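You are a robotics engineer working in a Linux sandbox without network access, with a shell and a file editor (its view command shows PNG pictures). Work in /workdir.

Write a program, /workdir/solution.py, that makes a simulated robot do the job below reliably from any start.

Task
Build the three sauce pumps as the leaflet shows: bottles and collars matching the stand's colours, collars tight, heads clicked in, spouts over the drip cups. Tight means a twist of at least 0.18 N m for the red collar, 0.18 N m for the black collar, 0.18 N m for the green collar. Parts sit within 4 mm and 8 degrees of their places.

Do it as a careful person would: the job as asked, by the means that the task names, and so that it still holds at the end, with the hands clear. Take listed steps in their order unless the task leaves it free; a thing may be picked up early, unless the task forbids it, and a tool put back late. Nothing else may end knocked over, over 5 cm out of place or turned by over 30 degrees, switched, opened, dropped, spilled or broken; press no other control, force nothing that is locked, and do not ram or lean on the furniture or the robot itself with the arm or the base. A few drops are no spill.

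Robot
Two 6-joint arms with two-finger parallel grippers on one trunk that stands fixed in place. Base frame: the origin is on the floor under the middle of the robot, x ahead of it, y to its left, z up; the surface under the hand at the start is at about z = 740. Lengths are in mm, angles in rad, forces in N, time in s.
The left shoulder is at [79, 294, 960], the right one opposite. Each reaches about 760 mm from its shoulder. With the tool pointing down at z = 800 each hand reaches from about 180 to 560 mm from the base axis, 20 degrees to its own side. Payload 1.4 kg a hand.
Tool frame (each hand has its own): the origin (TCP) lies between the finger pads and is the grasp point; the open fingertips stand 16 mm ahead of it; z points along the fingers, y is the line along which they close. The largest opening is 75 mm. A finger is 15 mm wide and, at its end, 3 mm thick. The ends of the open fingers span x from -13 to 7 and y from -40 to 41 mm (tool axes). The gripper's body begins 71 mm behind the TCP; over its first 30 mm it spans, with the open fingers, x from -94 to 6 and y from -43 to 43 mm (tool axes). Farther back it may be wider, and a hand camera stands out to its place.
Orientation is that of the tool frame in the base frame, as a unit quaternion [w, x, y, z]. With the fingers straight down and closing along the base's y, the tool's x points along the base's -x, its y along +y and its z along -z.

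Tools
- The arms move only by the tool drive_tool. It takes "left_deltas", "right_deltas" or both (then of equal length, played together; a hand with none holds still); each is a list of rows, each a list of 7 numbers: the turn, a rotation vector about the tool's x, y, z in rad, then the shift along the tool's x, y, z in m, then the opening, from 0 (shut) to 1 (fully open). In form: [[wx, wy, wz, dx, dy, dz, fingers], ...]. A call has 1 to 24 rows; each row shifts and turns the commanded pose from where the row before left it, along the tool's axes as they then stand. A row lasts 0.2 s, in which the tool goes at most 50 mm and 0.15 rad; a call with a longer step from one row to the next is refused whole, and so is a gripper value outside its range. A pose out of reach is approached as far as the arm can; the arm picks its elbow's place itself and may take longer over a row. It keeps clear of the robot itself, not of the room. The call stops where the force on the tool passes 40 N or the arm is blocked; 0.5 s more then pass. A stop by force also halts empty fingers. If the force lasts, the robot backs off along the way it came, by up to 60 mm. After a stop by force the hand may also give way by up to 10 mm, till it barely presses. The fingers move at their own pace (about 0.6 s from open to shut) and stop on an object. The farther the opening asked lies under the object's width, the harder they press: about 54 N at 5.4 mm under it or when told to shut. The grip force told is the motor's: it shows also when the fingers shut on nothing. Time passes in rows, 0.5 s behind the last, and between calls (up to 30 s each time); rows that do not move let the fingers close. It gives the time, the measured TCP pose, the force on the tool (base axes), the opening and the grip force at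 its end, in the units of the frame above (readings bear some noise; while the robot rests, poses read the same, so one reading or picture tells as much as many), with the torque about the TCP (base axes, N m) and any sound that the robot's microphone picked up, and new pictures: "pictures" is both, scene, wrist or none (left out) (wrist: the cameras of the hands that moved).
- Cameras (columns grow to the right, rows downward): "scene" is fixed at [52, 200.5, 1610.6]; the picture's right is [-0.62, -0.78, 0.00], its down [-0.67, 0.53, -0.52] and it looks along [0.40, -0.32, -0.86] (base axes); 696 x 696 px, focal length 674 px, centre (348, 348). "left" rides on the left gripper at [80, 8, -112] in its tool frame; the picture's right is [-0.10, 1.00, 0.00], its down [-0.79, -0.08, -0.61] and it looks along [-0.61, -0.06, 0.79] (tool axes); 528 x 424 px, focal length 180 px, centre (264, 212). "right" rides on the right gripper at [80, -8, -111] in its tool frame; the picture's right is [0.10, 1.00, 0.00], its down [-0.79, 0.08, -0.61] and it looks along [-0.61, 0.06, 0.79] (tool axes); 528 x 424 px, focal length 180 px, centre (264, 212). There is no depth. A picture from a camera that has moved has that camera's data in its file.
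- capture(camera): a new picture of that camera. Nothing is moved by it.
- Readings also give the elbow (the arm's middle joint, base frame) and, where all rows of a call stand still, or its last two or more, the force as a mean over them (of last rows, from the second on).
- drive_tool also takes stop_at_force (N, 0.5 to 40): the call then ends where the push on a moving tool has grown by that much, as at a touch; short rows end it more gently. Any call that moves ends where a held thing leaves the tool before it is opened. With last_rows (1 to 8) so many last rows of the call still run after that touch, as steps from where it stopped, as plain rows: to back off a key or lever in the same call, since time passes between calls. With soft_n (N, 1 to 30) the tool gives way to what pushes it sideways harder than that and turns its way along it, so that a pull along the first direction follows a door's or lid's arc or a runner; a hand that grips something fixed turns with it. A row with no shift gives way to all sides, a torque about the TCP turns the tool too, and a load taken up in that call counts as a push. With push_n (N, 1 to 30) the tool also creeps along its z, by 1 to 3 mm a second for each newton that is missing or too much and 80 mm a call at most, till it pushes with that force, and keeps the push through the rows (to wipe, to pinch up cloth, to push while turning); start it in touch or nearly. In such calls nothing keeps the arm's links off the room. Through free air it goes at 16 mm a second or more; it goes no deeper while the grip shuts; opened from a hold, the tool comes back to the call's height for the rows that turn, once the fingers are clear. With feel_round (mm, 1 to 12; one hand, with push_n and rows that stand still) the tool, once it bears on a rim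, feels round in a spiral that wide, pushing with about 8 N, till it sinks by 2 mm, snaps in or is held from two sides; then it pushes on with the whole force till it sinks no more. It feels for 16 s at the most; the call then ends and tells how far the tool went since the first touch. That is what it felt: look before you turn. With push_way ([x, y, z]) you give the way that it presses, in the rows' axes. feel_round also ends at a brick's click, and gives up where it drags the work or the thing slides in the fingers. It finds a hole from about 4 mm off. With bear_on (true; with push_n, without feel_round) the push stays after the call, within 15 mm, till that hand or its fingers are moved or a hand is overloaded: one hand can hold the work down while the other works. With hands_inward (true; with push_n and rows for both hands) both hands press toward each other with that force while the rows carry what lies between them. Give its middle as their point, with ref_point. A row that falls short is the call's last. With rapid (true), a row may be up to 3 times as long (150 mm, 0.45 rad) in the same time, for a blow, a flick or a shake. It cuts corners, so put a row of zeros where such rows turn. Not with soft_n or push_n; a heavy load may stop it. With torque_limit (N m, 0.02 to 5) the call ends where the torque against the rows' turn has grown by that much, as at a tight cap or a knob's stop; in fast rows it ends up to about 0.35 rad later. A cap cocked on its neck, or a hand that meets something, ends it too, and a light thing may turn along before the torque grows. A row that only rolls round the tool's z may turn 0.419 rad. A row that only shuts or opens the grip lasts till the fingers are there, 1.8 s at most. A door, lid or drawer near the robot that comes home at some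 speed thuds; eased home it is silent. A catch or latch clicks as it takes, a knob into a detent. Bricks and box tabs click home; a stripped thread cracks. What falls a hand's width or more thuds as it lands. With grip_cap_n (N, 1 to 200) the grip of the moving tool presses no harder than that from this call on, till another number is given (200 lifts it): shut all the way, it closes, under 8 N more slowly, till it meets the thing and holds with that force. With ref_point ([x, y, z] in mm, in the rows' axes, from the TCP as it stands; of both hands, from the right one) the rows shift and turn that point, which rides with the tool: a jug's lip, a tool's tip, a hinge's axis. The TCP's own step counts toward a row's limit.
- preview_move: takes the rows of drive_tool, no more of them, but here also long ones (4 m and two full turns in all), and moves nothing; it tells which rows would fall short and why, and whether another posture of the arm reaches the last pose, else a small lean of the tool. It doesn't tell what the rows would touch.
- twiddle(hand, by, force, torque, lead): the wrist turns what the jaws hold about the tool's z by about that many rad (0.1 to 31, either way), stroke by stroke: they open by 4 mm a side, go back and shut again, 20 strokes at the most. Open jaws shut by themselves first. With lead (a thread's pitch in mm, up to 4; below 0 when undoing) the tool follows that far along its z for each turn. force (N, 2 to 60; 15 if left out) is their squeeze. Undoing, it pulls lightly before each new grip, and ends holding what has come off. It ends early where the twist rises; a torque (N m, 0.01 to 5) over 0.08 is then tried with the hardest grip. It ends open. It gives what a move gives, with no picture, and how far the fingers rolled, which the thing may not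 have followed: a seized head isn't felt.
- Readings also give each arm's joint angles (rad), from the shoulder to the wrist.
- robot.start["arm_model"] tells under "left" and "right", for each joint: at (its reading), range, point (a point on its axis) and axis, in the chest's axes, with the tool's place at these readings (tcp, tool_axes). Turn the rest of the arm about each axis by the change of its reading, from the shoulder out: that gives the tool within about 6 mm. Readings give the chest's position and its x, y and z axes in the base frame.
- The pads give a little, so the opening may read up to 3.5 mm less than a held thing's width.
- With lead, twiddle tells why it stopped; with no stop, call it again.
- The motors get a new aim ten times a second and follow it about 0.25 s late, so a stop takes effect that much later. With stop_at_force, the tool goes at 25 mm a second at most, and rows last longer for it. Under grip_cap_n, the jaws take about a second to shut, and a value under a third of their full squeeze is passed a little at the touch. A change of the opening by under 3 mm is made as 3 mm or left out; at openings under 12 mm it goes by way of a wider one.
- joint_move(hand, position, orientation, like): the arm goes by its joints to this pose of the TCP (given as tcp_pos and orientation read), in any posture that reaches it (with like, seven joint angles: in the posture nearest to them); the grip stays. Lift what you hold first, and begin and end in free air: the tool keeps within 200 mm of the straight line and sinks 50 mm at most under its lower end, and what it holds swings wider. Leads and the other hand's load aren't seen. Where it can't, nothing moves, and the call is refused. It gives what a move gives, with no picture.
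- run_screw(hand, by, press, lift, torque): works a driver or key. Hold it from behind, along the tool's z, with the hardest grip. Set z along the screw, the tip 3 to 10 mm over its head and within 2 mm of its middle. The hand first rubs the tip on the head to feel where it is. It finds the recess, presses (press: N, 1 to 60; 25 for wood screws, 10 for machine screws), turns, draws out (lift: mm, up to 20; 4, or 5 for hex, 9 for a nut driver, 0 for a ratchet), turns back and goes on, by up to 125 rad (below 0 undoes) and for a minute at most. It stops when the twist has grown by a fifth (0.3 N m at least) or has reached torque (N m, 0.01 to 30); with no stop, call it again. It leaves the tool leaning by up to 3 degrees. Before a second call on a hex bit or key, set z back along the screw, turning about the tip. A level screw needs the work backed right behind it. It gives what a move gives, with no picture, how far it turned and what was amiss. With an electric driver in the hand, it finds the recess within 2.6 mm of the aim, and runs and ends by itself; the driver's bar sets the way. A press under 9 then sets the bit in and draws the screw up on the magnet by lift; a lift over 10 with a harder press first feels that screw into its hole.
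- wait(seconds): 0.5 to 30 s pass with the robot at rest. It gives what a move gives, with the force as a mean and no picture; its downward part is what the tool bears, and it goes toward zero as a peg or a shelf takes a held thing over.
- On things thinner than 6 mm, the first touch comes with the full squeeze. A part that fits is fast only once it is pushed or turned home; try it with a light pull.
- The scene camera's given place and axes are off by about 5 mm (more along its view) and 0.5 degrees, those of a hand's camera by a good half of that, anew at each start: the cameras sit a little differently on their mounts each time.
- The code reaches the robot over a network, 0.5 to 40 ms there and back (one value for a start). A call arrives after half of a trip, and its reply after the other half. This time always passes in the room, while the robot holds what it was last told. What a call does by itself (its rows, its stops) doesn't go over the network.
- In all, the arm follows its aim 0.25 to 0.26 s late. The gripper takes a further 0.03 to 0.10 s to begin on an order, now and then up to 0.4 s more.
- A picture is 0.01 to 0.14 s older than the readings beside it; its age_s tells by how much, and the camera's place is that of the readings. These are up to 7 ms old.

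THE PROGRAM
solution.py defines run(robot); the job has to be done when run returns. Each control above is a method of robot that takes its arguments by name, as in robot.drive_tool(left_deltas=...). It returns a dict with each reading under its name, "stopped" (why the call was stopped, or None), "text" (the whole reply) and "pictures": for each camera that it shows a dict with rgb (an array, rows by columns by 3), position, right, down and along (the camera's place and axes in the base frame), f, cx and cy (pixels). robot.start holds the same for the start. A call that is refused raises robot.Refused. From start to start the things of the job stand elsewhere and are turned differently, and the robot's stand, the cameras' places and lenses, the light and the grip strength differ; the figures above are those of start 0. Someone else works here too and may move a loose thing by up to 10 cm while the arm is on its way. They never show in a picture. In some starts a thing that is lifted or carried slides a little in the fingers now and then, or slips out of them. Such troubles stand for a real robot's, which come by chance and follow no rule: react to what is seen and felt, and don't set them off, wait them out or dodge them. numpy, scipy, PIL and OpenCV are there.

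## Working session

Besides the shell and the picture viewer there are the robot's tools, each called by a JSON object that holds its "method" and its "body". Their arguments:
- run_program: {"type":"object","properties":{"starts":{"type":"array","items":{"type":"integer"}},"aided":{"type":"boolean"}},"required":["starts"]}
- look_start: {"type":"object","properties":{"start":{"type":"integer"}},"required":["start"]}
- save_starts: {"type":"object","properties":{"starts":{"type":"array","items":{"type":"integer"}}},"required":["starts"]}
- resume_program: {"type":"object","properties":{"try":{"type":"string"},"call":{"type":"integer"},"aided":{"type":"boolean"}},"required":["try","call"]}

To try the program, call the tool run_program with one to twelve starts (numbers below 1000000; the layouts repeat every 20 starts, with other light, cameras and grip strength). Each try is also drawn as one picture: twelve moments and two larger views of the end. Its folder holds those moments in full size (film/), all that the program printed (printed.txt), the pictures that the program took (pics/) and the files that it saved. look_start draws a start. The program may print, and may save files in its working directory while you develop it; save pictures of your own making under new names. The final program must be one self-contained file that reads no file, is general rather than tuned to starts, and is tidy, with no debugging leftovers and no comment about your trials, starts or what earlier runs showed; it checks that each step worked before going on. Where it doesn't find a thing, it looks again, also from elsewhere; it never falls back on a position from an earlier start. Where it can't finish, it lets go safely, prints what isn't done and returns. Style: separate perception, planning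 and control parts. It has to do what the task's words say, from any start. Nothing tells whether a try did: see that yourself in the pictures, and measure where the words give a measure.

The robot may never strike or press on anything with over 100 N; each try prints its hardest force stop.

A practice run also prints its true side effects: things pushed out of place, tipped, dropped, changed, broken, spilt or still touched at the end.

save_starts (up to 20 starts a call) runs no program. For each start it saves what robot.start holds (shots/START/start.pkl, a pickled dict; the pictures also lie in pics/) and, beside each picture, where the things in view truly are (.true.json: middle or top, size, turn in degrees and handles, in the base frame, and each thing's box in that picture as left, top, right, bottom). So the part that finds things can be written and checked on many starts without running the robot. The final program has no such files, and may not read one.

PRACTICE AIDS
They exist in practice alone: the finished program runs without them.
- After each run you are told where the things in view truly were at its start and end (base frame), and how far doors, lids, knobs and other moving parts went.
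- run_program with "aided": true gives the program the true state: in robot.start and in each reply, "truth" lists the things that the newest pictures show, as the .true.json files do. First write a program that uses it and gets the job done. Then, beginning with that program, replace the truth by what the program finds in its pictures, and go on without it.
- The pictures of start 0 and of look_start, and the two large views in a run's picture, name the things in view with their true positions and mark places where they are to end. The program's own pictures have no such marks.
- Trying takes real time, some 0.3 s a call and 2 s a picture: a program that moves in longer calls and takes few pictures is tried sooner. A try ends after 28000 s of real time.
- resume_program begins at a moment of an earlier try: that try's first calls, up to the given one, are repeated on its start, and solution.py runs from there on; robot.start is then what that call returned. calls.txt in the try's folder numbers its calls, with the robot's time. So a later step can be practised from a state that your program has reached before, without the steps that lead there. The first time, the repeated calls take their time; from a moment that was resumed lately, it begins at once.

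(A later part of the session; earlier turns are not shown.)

```bash
cd /workdir; cat > dev/kin0.py <<'E'
import numpy as np, pickle, os
from scipy.spatial.transform import Rotation as Ro
SIGN={'left':-1.0,'right':1.0}
LO=np.array([-2.583,-1.536,0.035,-1.536,0.035,-2.059]); HI=np.array([3.019,2.059,3.054,1.536,3.107,2.059])
L1,L2,L3,DEL=264.0,252.25,74.0,np.arctan2(60,245)
WT=np.array([-44.0,0,-166.29])
def rx(a): c,s=np.cos(a),np.sin(a); return np.array([[1,0,0],[0,c,-s],[0,s,c]])
def ry(a): c,s=np.cos(a),np.sin(a); return np.array([[c,0,s],[0,1,0],[-s,0,c]])
def rz(a): c,s=np.cos(a),np.sin(a); return np.array([[c,-s,0],[s,c,0],[0,0,1]])
def T(R,p):
    M=np.eye(4); M[:3,:3]=R; M[:3,3]=p; return M
def fk(h,q):
    s=SIGN[h]; F=rz(s*q[0]); a1=q[1]; a2=q[1]+q[2]-DEL; a3=q[1]+q[2]+q[3]
    W=np.array([60,-300*s,960])+F@np.array([20+L1*np.sin(a1)+L2*np.sin(a2)+L3*np.sin(a3),0,L1*np.cos(a1)+L2*np.cos(a2)+L3*np.cos(a3)])
    R=F@ry(a3)@rx(s*(q[4]-np.pi/2))@rz(s*q[5])
    return T(R,W-R@WT)
def ik(h,M):
    s=SIGN[h]; R=M[:3,:3]; W=M[:3,3]+R@WT-np.array([60,-300*s,960])
    az=np.arctan2(W[1],W[0]); A=rz(-az)@R
    b=np.arcsin(-A[1,2]); th=np.arctan2(A[0,2],A[2,2]); c=np.arctan2(A[1,0],A[1,1])
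    if th<-np.pi/2+0.5: th+=2*np.pi
    r=np.hypot(W[0],W[1])-20-L3*np.sin(th); z=W[2]-L3*np.cos(th); d=np.hypot(r,z)
    cb=(d*d-L1*L1-L2*L2)/(2*L1*L2)
    if abs(cb)>0.995: return None
    bend=np.arccos(cb); a1=np.arctan2(r,z)-np.arctan2(L2*np.sin(bend),L1+L2*np.cos(bend))
    q=np.array([s*az,a1,bend+DEL,th-a1-bend-DEL,s*b+np.pi/2,s*c])
    if np.any(q<LO+0.02) or np.any(q>HI-0.02): return None
    return q
def pose(r,h):
    o=r[h+'_orientation']; return T(Ro.from_quat([o[1],o[2],o[3],o[0]]).as_matrix(),r[h+'_tcp_pos'])
def joints(r,h):
    q=r[h+'_joint angles']; return np.array([q[0],q[1],q[3],q[4],q[5],q[6]])
def down(p,yaw=0,pitch=0,roll=0):
    "fingers down; yaw deg about vertical; pitch deg tips forward; roll about tool z"
    return T(rz(np.radians(yaw))@ry(np.pi-np.radians(pitch))@rz(np.radians(roll)),p)
def delta(A,B):
    D=np.linalg.inv(A)@B; return np.r_[Ro.from_matrix(D[:3,:3]).as_rotvec(),D[:3,3]/1000]
class Bot:
    def __init__(s,robot):
        s.r=robot; s.last=robot.start; s.open={h:min(1,robot.start[h+'_opening']/75) for h in SIGN}; s.log=[]
    def P(s,h): return pose(s.last,h)
    def q(s,h): return joints(s.last,h)
    def rows(s,h,rows,**k):
        for i in range(0,len(rows),24):
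            s.last=s.r.drive_tool(**{h+'_deltas':[list(map(float,x)) for x in rows[i:i+24]]},**k)
            if s.last['stopped']: print('stopped',s.last['stopped']); break
        return s.last
    def path(s,h,Ms,**k):
        return s.rows(h,[np.r_[delta(a,b),s.open[h]] for a,b in zip(Ms[:-1],Ms[1:])],**k)
    def goto(s,h,M,**k):
        q0=s.q(h); q1=ik(h,M)
        if q1 is None: print('no ik',M[:3,3]); return None
        for n in range(1,200):
            Ms=[s.P(h)]+[fk(h,q0+(q1-q0)*t) for t in np.linspace(0,1,n+1)[1:]]
            d=np.array([delta(a,b) for a,b in zip(Ms[:-1],Ms[1:])])
            if np.linalg.norm(d[:,:3],axis=1).max()<0.14 and np.linalg.norm(d[:,3:],axis=1).max()<0.04: break
        return s.path(h,Ms,**k)
    def line(s,h,M,step=20,**k):
        A=s.P(h); d=delta(A,M); n=int(max(1,np.ceil(np.linalg.norm(d[3:])*1000/step),np.ceil(np.linalg.norm(d[:3])/0.1)))
        Ms=[A@T(Ro.from_rotvec(d[:3]*t).as_matrix(),d[3:]*1000*t) for t in np.linspace(0,1,n+1)]
        return s.path(h,Ms,**k)
    def grip(s,h,o,**k):
        s.open[h]=o; return s.rows(h,[[0,0,0,0,0,0,o]],**k)
    def snap(s,cam,tag=''):
        r=s.r.capture(camera=cam); rec=dict(cam=cam,tag=tag,pic=r['pictures'][cam],truth=r.get('truth'),read={k:v for k,v in s.last.items() if k not in('pictures','truth','text','arm_model')})
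        s.log.append(rec); return rec
    def save(s,name='log.pkl'): pickle.dump(s.log,open(name,'wb'))
E
python3 - <<'E'
import sys; sys.path.insert(0,'/workdir/dev')
from kin0 import *
np.set_printoptions(precision=4,suppress=True,linewidth=200)
for s in range(0,20,5):
    st=pickle.load(open(f'/workdir/shots/{s}/start.pkl','rb'))
    for h in SIGN:
        print(delta(fk(h,joints(st,h)),pose(st,h))*1000, ik(h,pose(st,h))-joints(st,h))
E
cat > solution.py <<'E'
import sys; sys.path.insert(0,'/workdir/dev')
from kin0 import *
def run(robot):
    b=Bot(robot)
    b.snap('scene'); b.snap('left'); b.snap('right')
    b.goto('left',down([250,400,1020],20)); b.goto('right',down([200,-560,1020],-50)); b.snap('scene'); b.snap('left'); b.snap('right')
    h='right'
    for p,yaw,pitch,roll in [([420,-420,1000],0,0,0),([420,-420,900],0,-20,0),([450,-300,1000],0,0,0),([430,-170,1000],10,0,0),([430,-170,900],10,-10,0),([430,-170,850],10,0,0),([480,-170,850],10,0,0),([400,-170,830],10,0,0),
        ([480,-100,860],50,0,0),([480,-240,860],-50,0,0),([480,-170,900],0,25,0),([540,-170,900],10,30,90),([540,-170,900],10,30,-90),([560,-450,950],-10,20,0),([600,-450,930],-10,30,60),([600,-450,930],-10,30,-60),
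        ([450,-450,880],-10,0,0),([450,-480,850],-10,0,0),([420,-500,850],-10,0,0),([420,-500,850],-70,0,0),([420,-500,850],50,0,0),([390,-390,830],0,0,0),([390,-390,830],0,0,90),([390,-390,830],0,0,-90),([383,-271,810],0,0,0),([383,-271,810],0,0,80),([383,-271,810],0,0,-80),
        ([330,-197,800],0,0,0),([301,-17,800],40,0,0),([365,26,800],40,0,0),([400,0,950],40,0,0),([300,-400,1000],0,0,0)]:
        if b.goto(h,down(p,yaw,pitch,roll)): b.snap(h)
    b.goto('right',down([200,-560,1020],-50))
    h='left'
    for p,yaw,pitch,roll in [([400,200,1020],0,0,0),([420,50,1000],-30,0,0),([480,100,920],-20,0,0),([504,114,890],-20,0,0),([560,80,900],-20,20,0),([560,80,900],-20,20,70),([440,130,890],-20,0,0),([420,130,820],-20,0,0),([359,131,800],-20,0,0),([359,131,800],-20,0,80),([365,26,800],-40,0,0),([420,-100,900],-45,20,0),([480,-170,920],-45,45,0),([400,200,1020],0,0,0)]:
        if b.goto(h,down(p,yaw,pitch,roll)): b.snap(h)
    b.grip(h,0.5); b.snap(h); b.grip(h,0); b.snap(h); b.snap('scene')
    b.save()
E
```

```text
[-0.0618  0.4066  0.0063  0.3363  0.1401  0.0368] [-0.0001 -0.001   0.0016 -0.0001 -0.0001 -0.0001]
[ 0.5138  0.4641  0.0062 -0.0309  0.0241  0.5276] [ 0.0005  0.0003  0.0018 -0.002   0.0007  0.0005]
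[-1.5634 -1.8372  0.0004 -0.0749  0.2524 -0.0705] [ 0.0004 -0.001   0.0007 -0.0005  0.0023  0.0004]
[-0.5254 -0.5581 -0.0143 -0.3393 -0.0252 -0.1529] [ 0.0002  0.0011 -0.0019  0.0007 -0.0008  0.0002]
[-2.0931  1.5664  0.9933  0.123  -0.012   0.472 ] [ 0.0009  0.0019 -0.0002  0.0007  0.0011 -0.0001]
[-0.7718 -0.9293 -0.0037 -0.1415  0.0506 -0.01  ] [-0.0002  0.     -0.0002 -0.0001 -0.0012 -0.0002]
[ 0.8752 -0.127  -0.0194  0.1742  0.4704 -0.0485] [-0.002  -0.0012  0.0011 -0.0002 -0.0009 -0.002 ]
[ 0.3713  1.7491 -2.0005  0.3339  0.1079  0.014 ] [ 0.0007  0.001  -0.0009  0.0014 -0.0009 -0.0014]
```

{"method": "run_program", "body": {"starts": [0], "aided": true}}

```text
start 0: the program ran to its end; ended at 93 s after 82 calls; force stops 0; side effects: none; picture: runs/003_start0/film.png
truly, at the start (base frame, mm): red bottle middle [504.0, 114.0, 802.0], turned 72.0 degrees; pump tube middle [582.0, -368.0, 765.0], turned 13.0 degrees; spring middle [673.0, -444.0, 758.0], turned 175.0 degrees; drip cup middle [320.0, -197.0, 756.0], turned 167.0 degrees; black bottle middle [608.0, 36.0, 802.0], turned 72.0 degrees; pump tube middle [410.0, -356.0, 762.0], turned -51.0 degrees; spring middle [672.0, -324.0, 747.0], turned -90.0 degrees; drip cup middle [469.0, 10.0, 760.0], turned 178.0 degrees; green bottle middle [610.0, 115.0, 802.0], turned -90.0 degrees; pump tube middle [615.0, -500.0, 816.0], turned -90.0 degrees; spring middle [471.0, -542.0, 768.0], turned -133.0 degrees; drip cup middle [365.0, 26.0, 760.0], turned -90.0 degrees; red collar middle [359.0, 131.0, 758.0], turned -92.0 degrees; pump head middle [377.0, -428.0, 760.0], turned -178.0 degrees; black collar middle [301.0, -17.0, 748.0], turned 26.0 degrees; pump head middle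 [383.0, -271.0, 760.0], turned 85.0 degrees
truly, at the end (base frame, mm): red bottle middle [504.0, 114.0, 802.0], turned 72.0 degrees; pump tube middle [582.0, -368.0, 765.0], turned 13.0 degrees; spring middle [673.0, -444.0, 758.0], turned 175.0 degrees; drip cup middle [320.0, -197.0, 756.0], turned 167.0 degrees; black bottle middle [608.0, 36.0, 802.0], turned 72.0 degrees; pump tube middle [410.0, -356.0, 762.0], turned -51.0 degrees; spring middle [672.0, -324.0, 747.0], turned -90.0 degrees; green bottle middle [610.0, 115.0, 802.0], turned -90.0 degrees; pump tube middle [615.0, -500.0, 816.0], turned -90.0 degrees; spring middle [471.0, -542.0, 768.0], turned -133.0 degrees; drip cup middle [365.0, 26.0, 760.0], turned -90.0 degrees; red collar middle [359.0, 131.0, 758.0], turned -92.0 degrees; pump head middle [377.0, -428.0, 760.0], turned -178.0 degrees; black collar middle [301.0, -17.0, 748.0], turned 26.0 degrees; pump head middle [383.0, -271.0, 760.0], turned 85.0 degrees; green collar middle [430.0, 136.0, 758.0], turned -90.0 degrees
no ik [ 420. -420. 1000.]
no ik [ 420. -420.  900.]
no ik [ 450. -300. 1000.]
no ik [ 430. -170. 1000.]
no ik [ 560. -450.  950.]
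no ik [400.   0. 950.]
no ik [ 400.  200. 1020.]
no ik [ 420.   50. 1000.]
no ik [480. 100. 920.]
no ik [504. 114. 890.]
no ik [560.  80. 900.]
no ik [ 400.  200. 1020.]
```

```bash
cd /workdir; cat > dev/mont.py <<'E'
import numpy as np, cv2, pickle, sys
def montage(ims,cols,path,scale=1.0,labels=None):
    h=max(i.shape[0] for i in ims); w=max(i.shape[1] for i in ims); rows=(len(ims)+cols-1)//cols
    M=np.zeros((rows*h,cols*w,3),np.uint8)
    for k,i in enumerate(ims):
        i=np.ascontiguousarray(i.copy())
        if labels is not None: cv2.putText(i,str(labels[k]),(4,16),cv2.FONT_HERSHEY_SIMPLEX,0.55,(255,0,255),2)
        M[k//cols*h:k//cols*h+i.shape[0],k%cols*w:k%cols*w+i.shape[1]]=i
    if scale!=1: M=cv2.resize(M,None,fx=scale,fy=scale,interpolation=cv2.INTER_CUBIC if scale>1 else cv2.INTER_AREA)
    cv2.imwrite(path,M[...,::-1])
E
python3 - <<'E'
import sys; sys.path.insert(0,'/workdir/dev')
from mont import *
L=pickle.load(open('/workdir/runs/003_start0/log.pkl','rb'))
print(len(L),[l['cam'][0] for l in L])
ids=list(range(6,18)); montage([L[i]['pic']['rgb'] for i in ids],3,'/tmp/a.png',labels=ids)
ids=list(range(18,30)); montage([L[i]['pic']['rgb'] for i in ids],3,'/tmp/b.png',labels=ids)
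ids=list(range(30,42)); montage([L[i]['pic']['rgb'] for i in ids],3,'/tmp/c.png',labels=ids)
E
```

```text
43 ['s', 'l', 'r', 's', 'l', 'r', 'r', 'r', 'r', 'r', 'r', 'r', 'r', 'r', 'r', 'r', 'r', 'r', 'r', 'r', 'r', 'r', 'r', 'r', 'r', 'r', 'r', 'r', 'r', 'r', 'r', 'r', 'l', 'l', 'l', 'l', 'l', 'l', 'l', 'l', 'l', 'l', 's']
```

View /tmp/a.png

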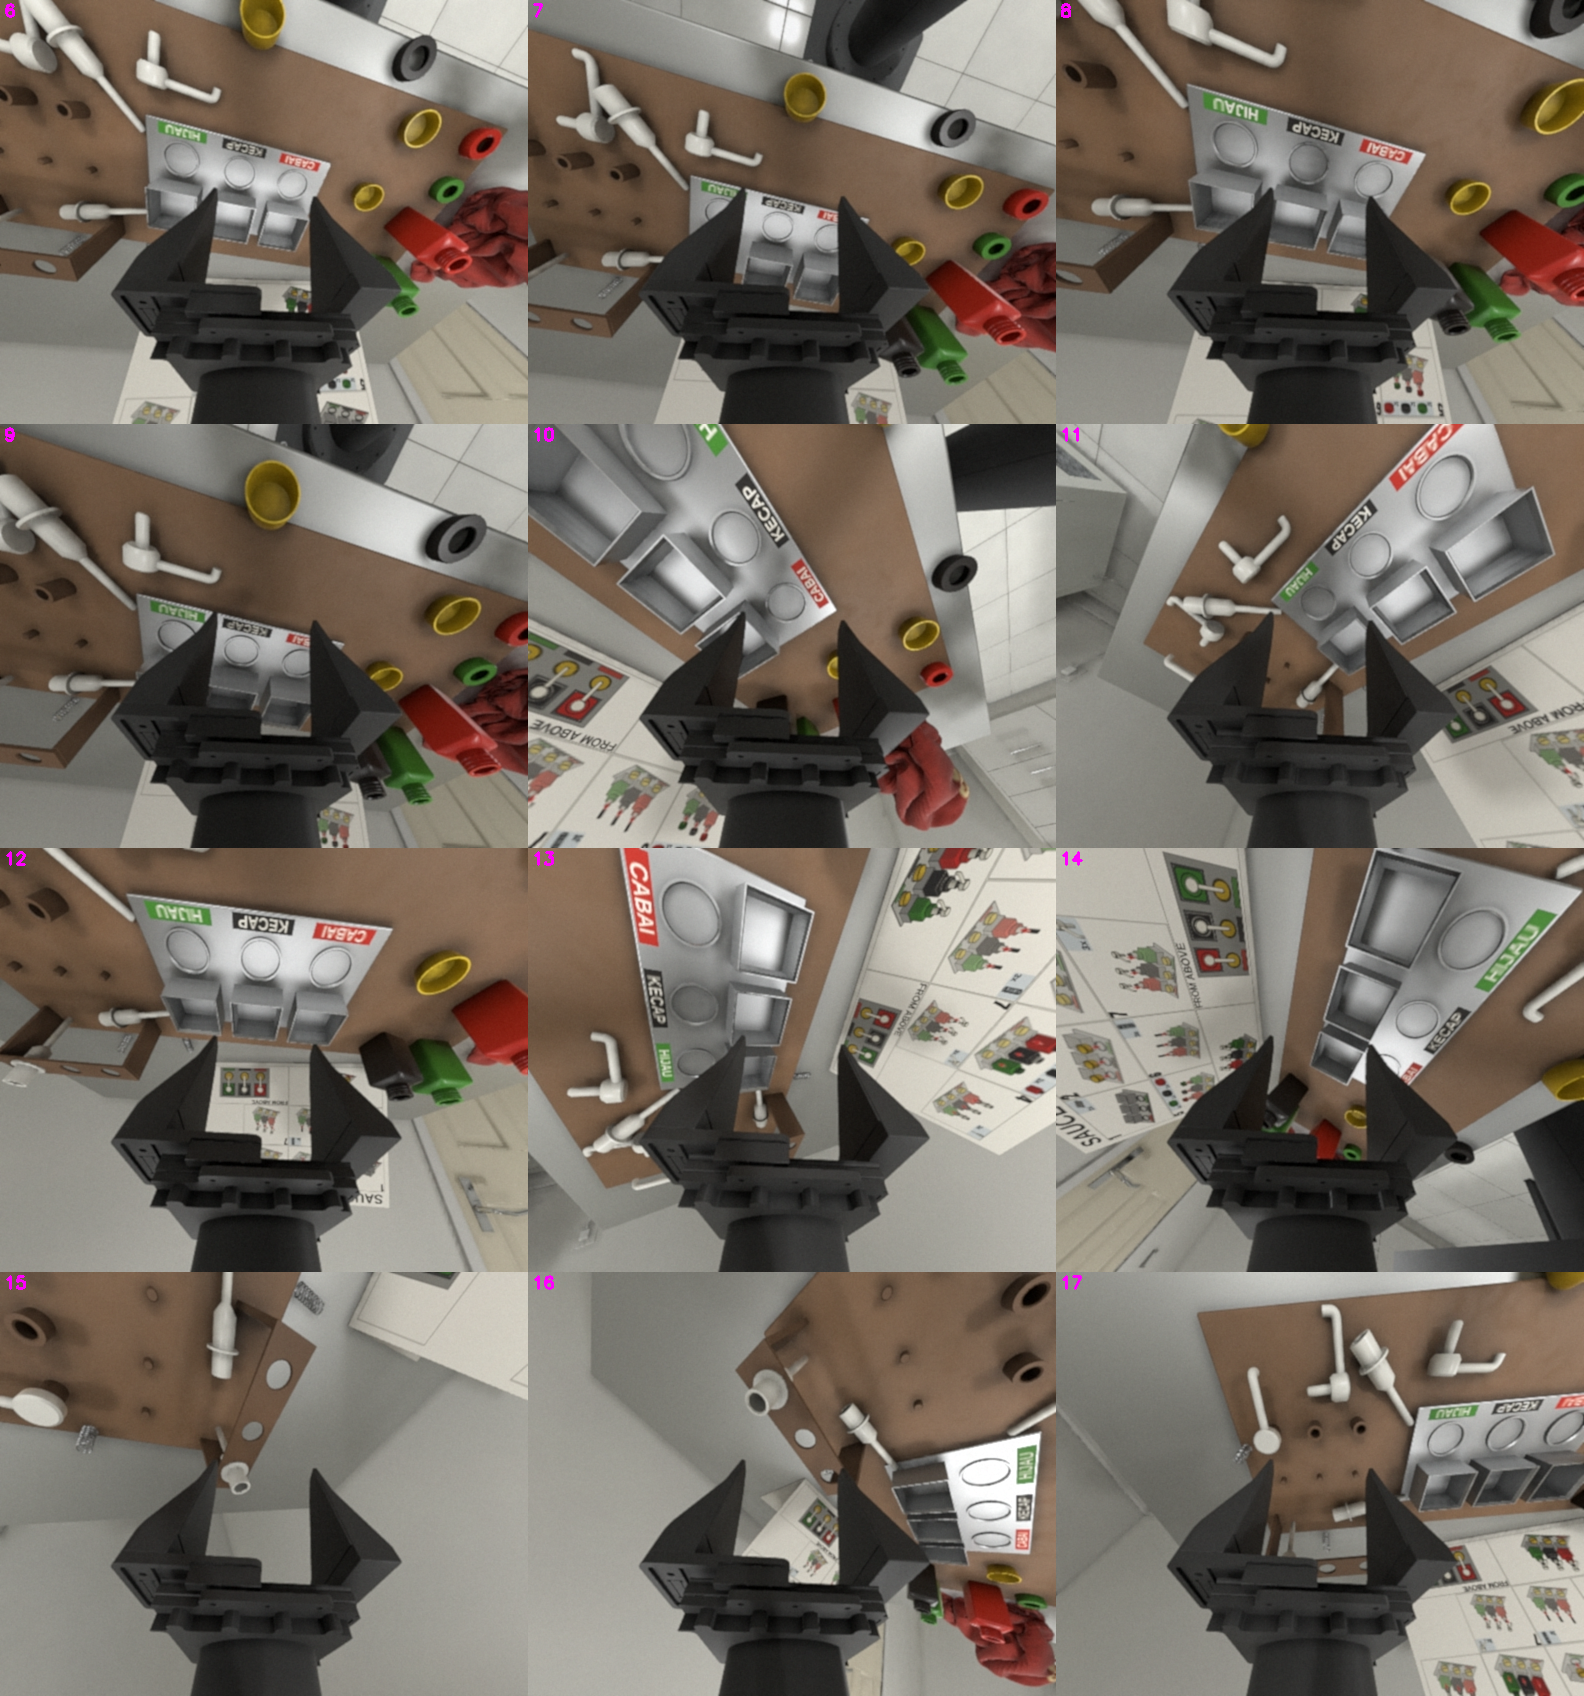

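View /tmp/b.png

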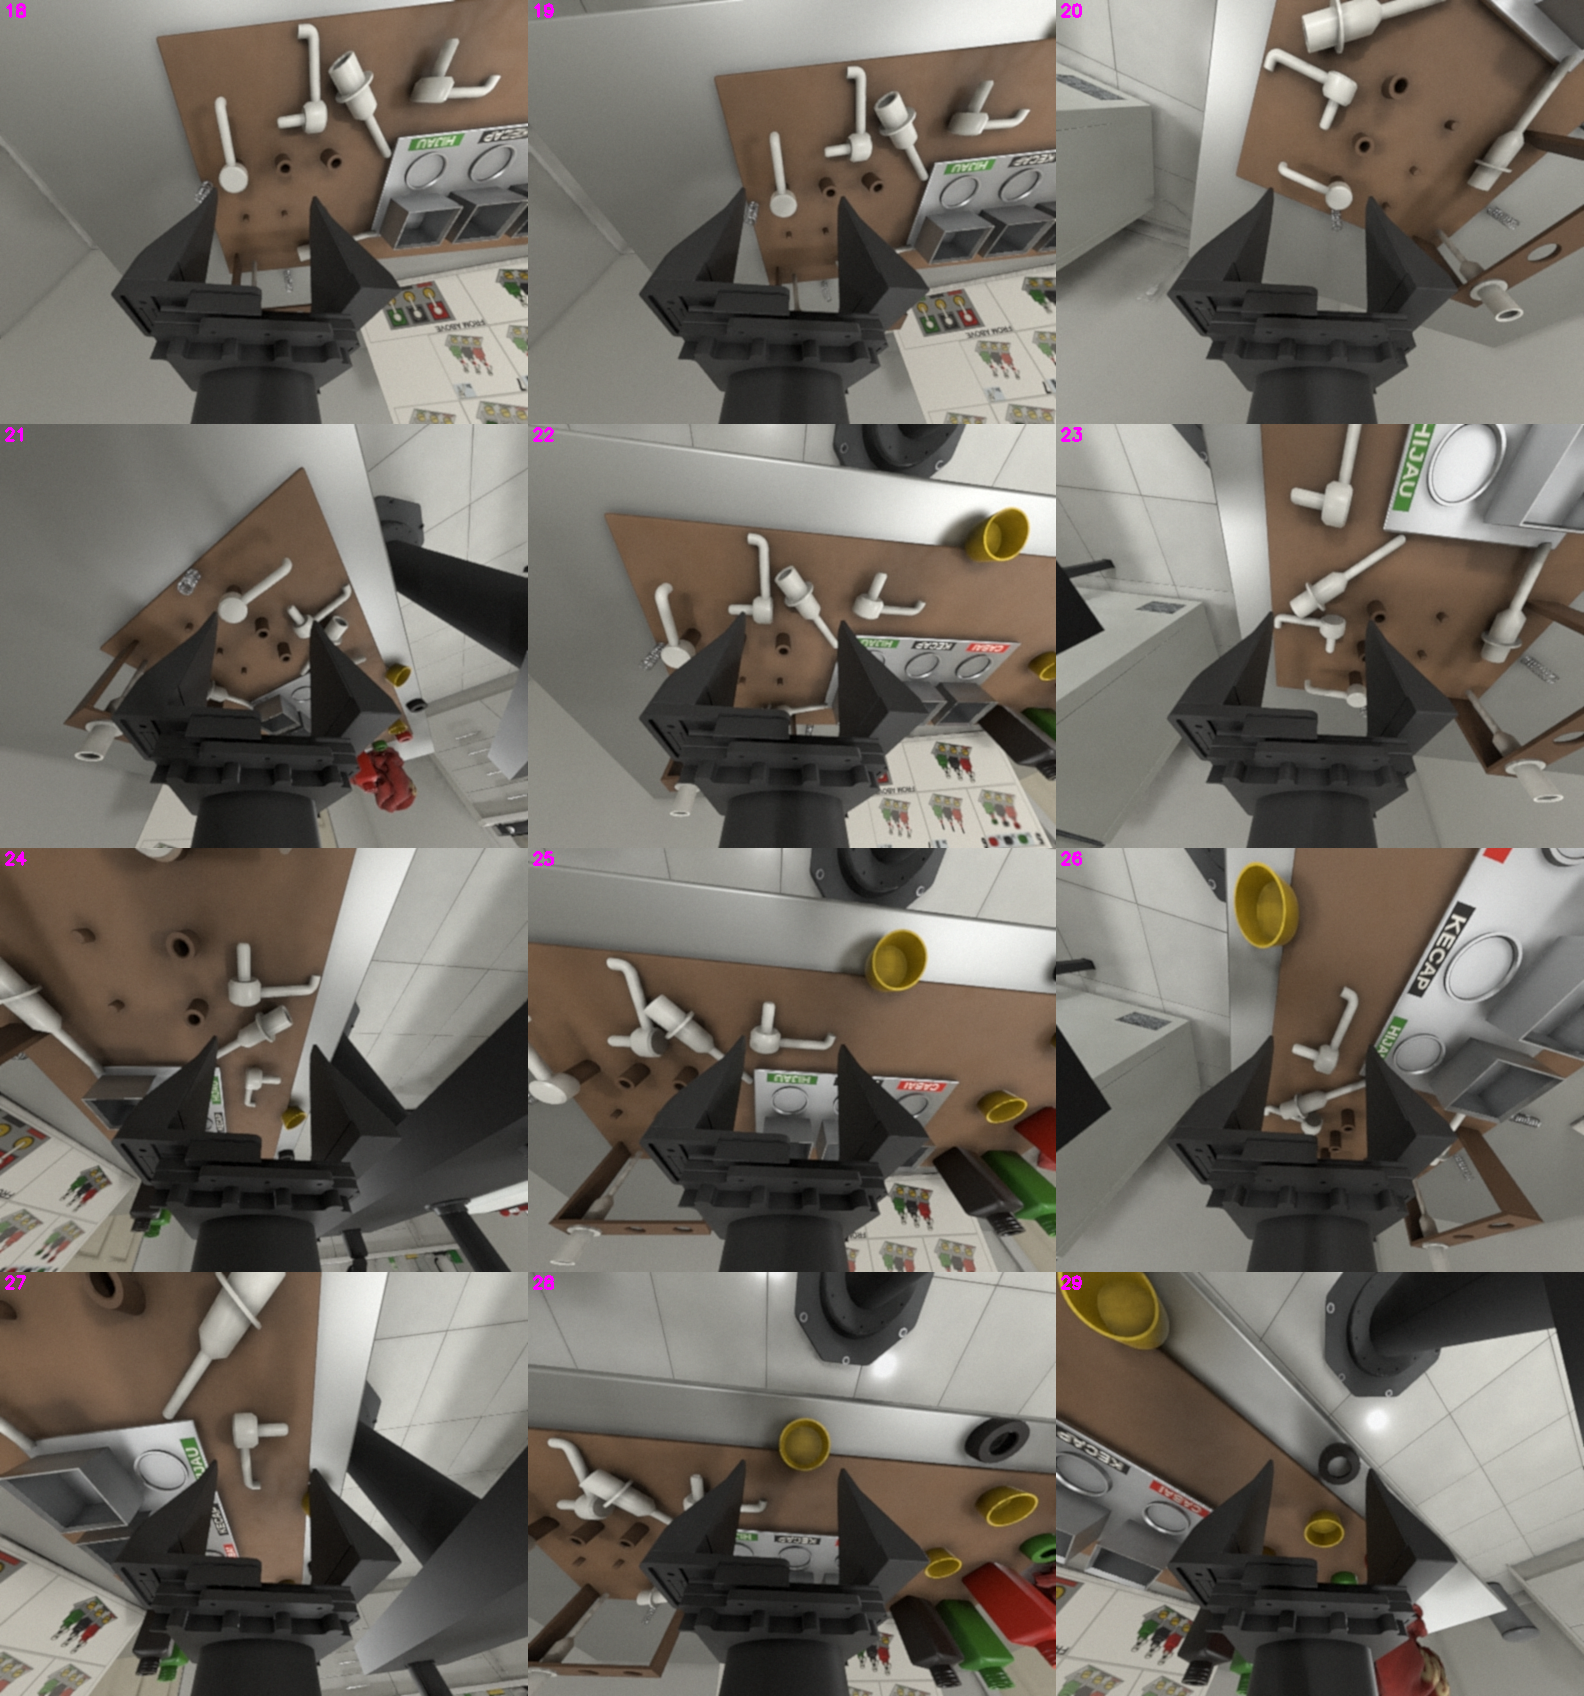

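View /tmp/c.png

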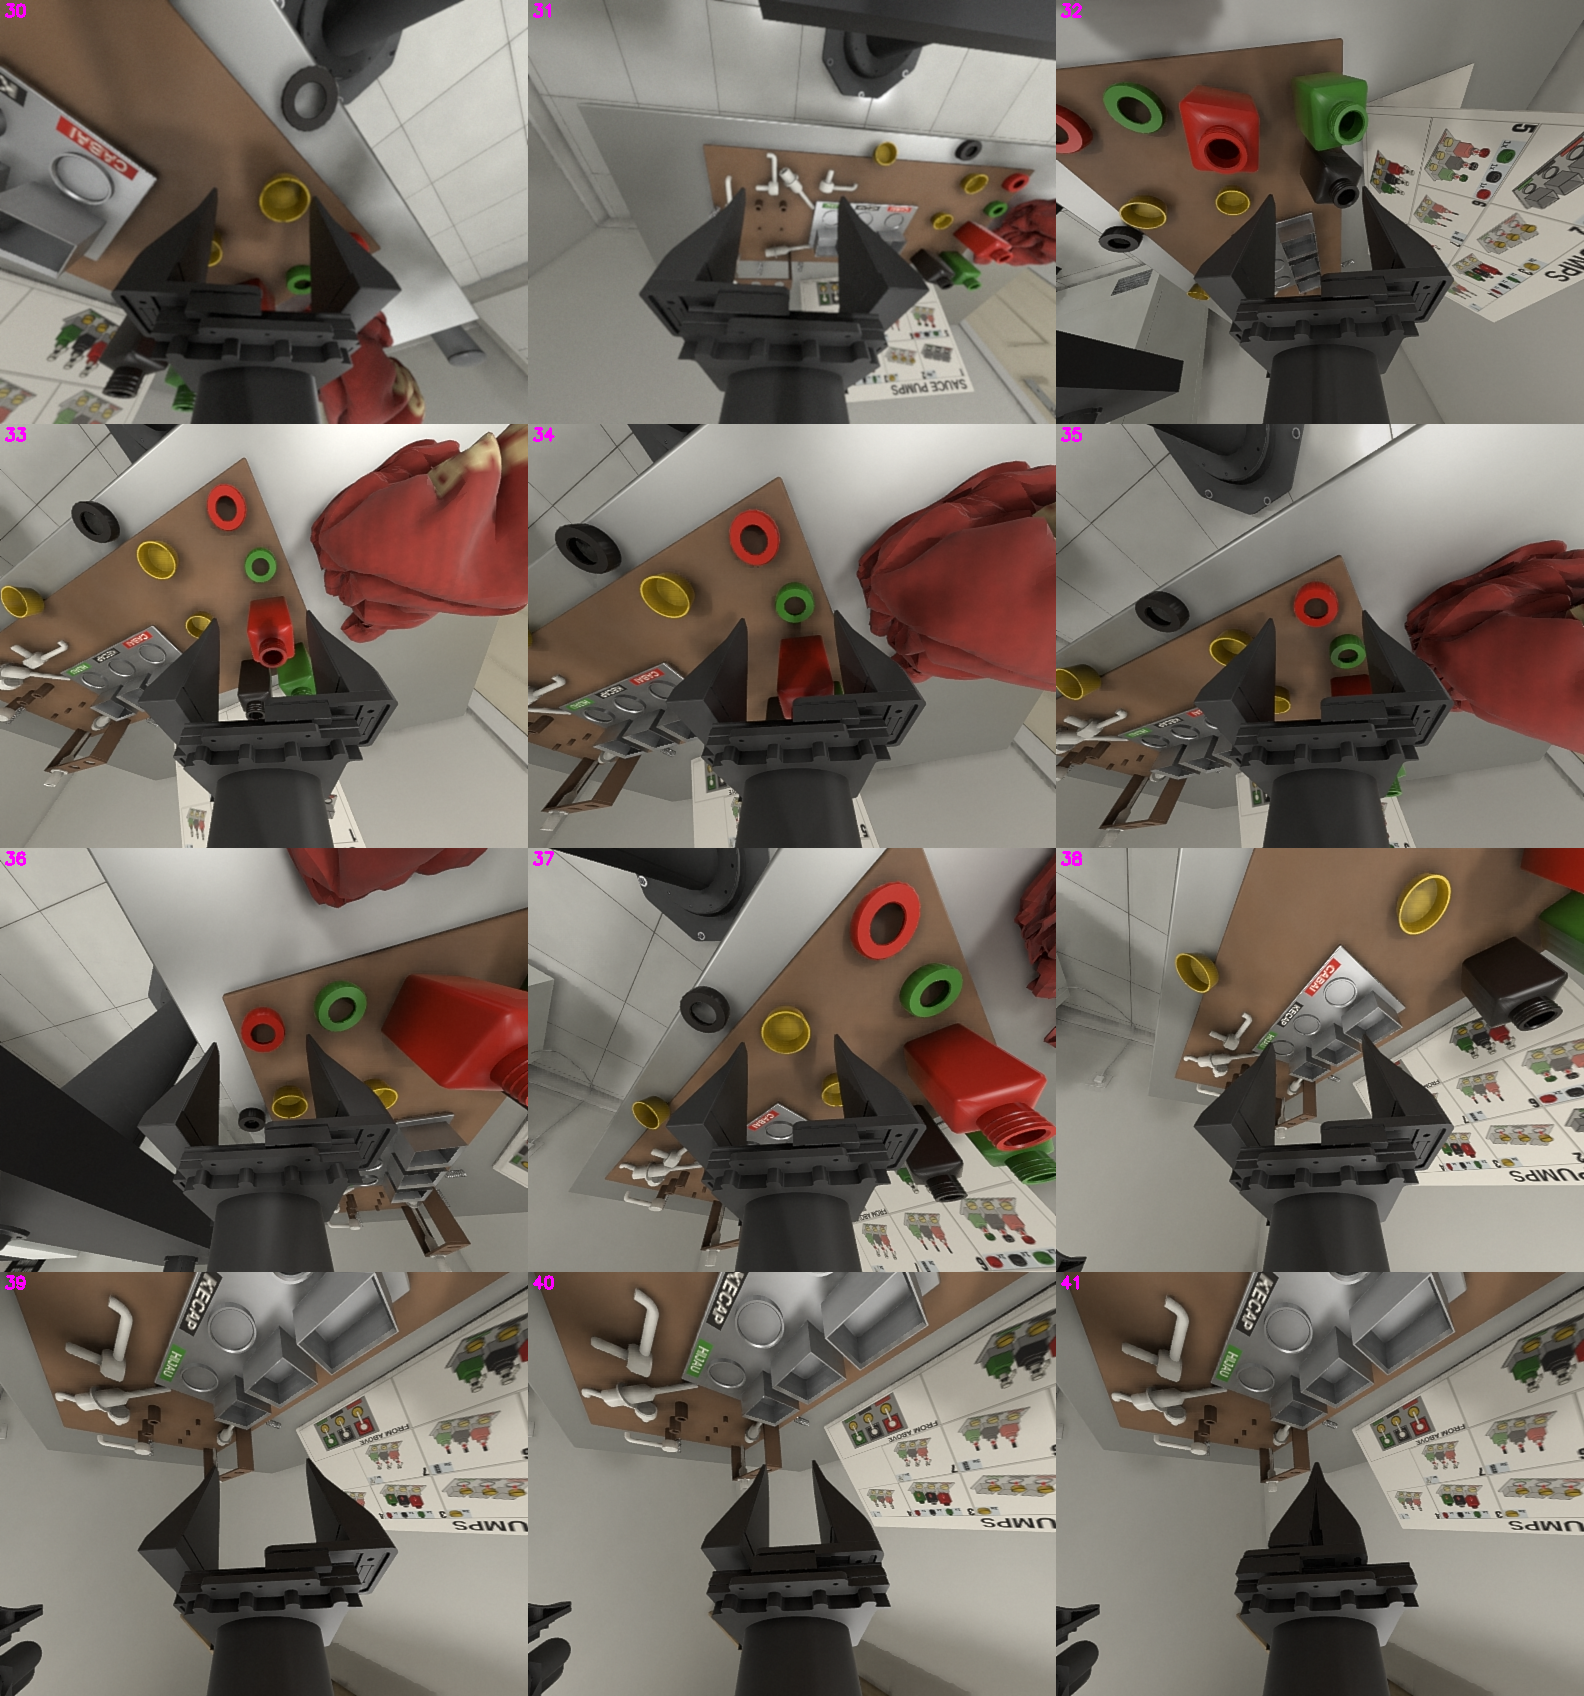

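```bash
cd /workdir; python3 - <<'E'
import numpy as np, pickle
np.set_printoptions(precision=1,suppress=True,linewidth=200)
p=pickle.load(open('shots/0/start.pkl','rb'))['pictures']['scene']
def bp(uv,z):
    u,v=np.array(uv)/3+[130,90]
    d=p['along']+p['right']*(u-p['cx'])/p['f']+p['down']*(v-p['cy'])/p['f']
    return p['position']+d*(z-p['position'][2])/d[2]
for n,uv,z in [('redcollar 359,131',(359,1224),766),('cup 469,10',(442,890),770),('cup 365,26',(546,1072),770),('blackcollar 301,-17',(708,1131),756),('blackbottle 608,36',(205,622),854),('tube 615,-500',(1046,86),876),
 ('board',(330,1338),750),('board',(1438,516),750),('boardfar',(800,330),750),('boardfar',(300,632),750),('plate',(613,860),753),('plate',(990,603),753),('plate',(438,662),753),
 ('ring',(629,749),756),('ring',(753,667),756),('ring',(872,588),756),('ringedge',(677,749),756)]+[('pocket',uv,785) for uv in [(460,622),(558,558),(635,633),(537,700),(587,541),(684,481),(760,556),(665,619),(710,466),(800,407),(879,483),(788,541)]]+[('pocketfoot',(540,738),753),('pocketfoot',(666,657),753),('pocketfoot',(786,577),753)]+[('peg',uv,750) for uv in [(981,438),(1053,391),(1123,344)]]+[('sock',uv,750) for uv in [(1076,521),(1149,472),(1220,424)]]+[('rack',uv,856) for uv in [(823,217),(875,259),(1103,120),(888,214),(964,169)]]+[('rackfoot',(812,349),750),('rackfoot',(862,390),750),('rackfoot',(1073,254),750),('leaf',(632,281),742),('leaf',(100,690),742),('label',(617,825),753),('label',(633,843),753),('label',(727,777),753),('label',(712,761),753)]:
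    print(n,bp(uv,z))
E
cat > /tmp/z.py <<'E'
import sys; sys.path.insert(0,'/workdir/dev')
from mont import *
L=pickle.load(open('/workdir/runs/003_start0/log.pkl','rb'))
def crop(i,x,y,w=132):
    im=L[i]['pic']['rgb']; x=int(np.clip(x-w//2,0,im.shape[1]-w)); y=int(np.clip(y-w//2,0,im.shape[0]-w)); return cv2.resize(im[y:y+w,x:x+w],(396,396),interpolation=cv2.INTER_CUBIC)
montage([crop(32,160,130),crop(32,280,120),crop(37,450,250),crop(37,360,90),crop(36,470,190),crop(38,460,140),crop(39,100,80),crop(39,250,70),crop(15,225,70),crop(16,230,120),crop(20,265,80),crop(21,200,160)],4,'/tmp/a.png')
E
python3 /tmp/z.py
```

```text
redcollar 359,131 [352.2 123.6 766. ]
cup 469,10 [460.3   2.5 770. ]
cup 365,26 [356.7  19.4 770. ]
blackcollar 301,-17 [294.2 -23.2 756. ]
blackbottle 608,36 [600.   26.8 854. ]
tube 615,-500 [ 603.1 -505.8  876. ]
board [324.2 160.  750. ]
board [ 321.4 -553.6  750. ]
boardfar [ 637.6 -372.8  750. ]
boardfar [639.2 -32.3 750. ]
plate [430.5 -75.6 753. ]
plate [ 428.3 -323.3  753. ]
plate [577.4 -76.4 753. ]
ring [ 473.8 -119.5  756. ]
ring [ 473.  -199.3  756. ]
ring [ 472.4 -279.9  756. ]
ringedge [ 458.9 -138.1  756. ]
pocket [570.7 -88.7 785. ]
pocket [ 572.  -151.1  785. ]
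pocket [ 511.  -152.9  785. ]
pocket [509.5 -90.9 785. ]
pocket [ 571.4 -169.2  785. ]
pocket [ 571.  -232.8  785. ]
pocket [ 508.8 -232.4  785. ]
pocket [ 508.3 -169.9  785. ]
pocket [ 570.3 -249.9  785. ]
pocket [ 571.7 -313.3  785. ]
pocket [ 506.5 -311.6  785. ]
pocket [ 507.2 -249.8  785. ]
pocketfoot [508.1 -89.7 753. ]
pocketfoot [ 507.1 -169.8  753. ]
pocketfoot [ 507.5 -251.   753. ]
peg [ 514.4 -398.6  750. ]
peg [ 514.2 -453.8  750. ]
peg [ 514.8 -509.8  750. ]
sock [ 440.4 -398.7  750. ]
sock [ 439.7 -453.8  750. ]
sock [ 439.2 -509.3  750. ]
rack [ 618.3 -363.4  856. ]
rack [ 578.8 -364.4  856. ]
rack [ 579.4 -530.2  856. ]
rack [ 598.8 -391.4  856. ]
rack [ 598.6 -445.5  856. ]
rackfoot [ 622.3 -368.6  750. ]
rackfoot [ 581.6 -370.4  750. ]
rackfoot [ 583.2 -537.6  750. ]
leaf [ 734.  -326.1  742. ]
leaf [678.3  66.1 742. ]
label [444.6 -89.1 753. ]
label [431.8 -89.  753. ]
label [ 432.2 -148.5  753. ]
label [ 444.  -148.5  753. ]
```

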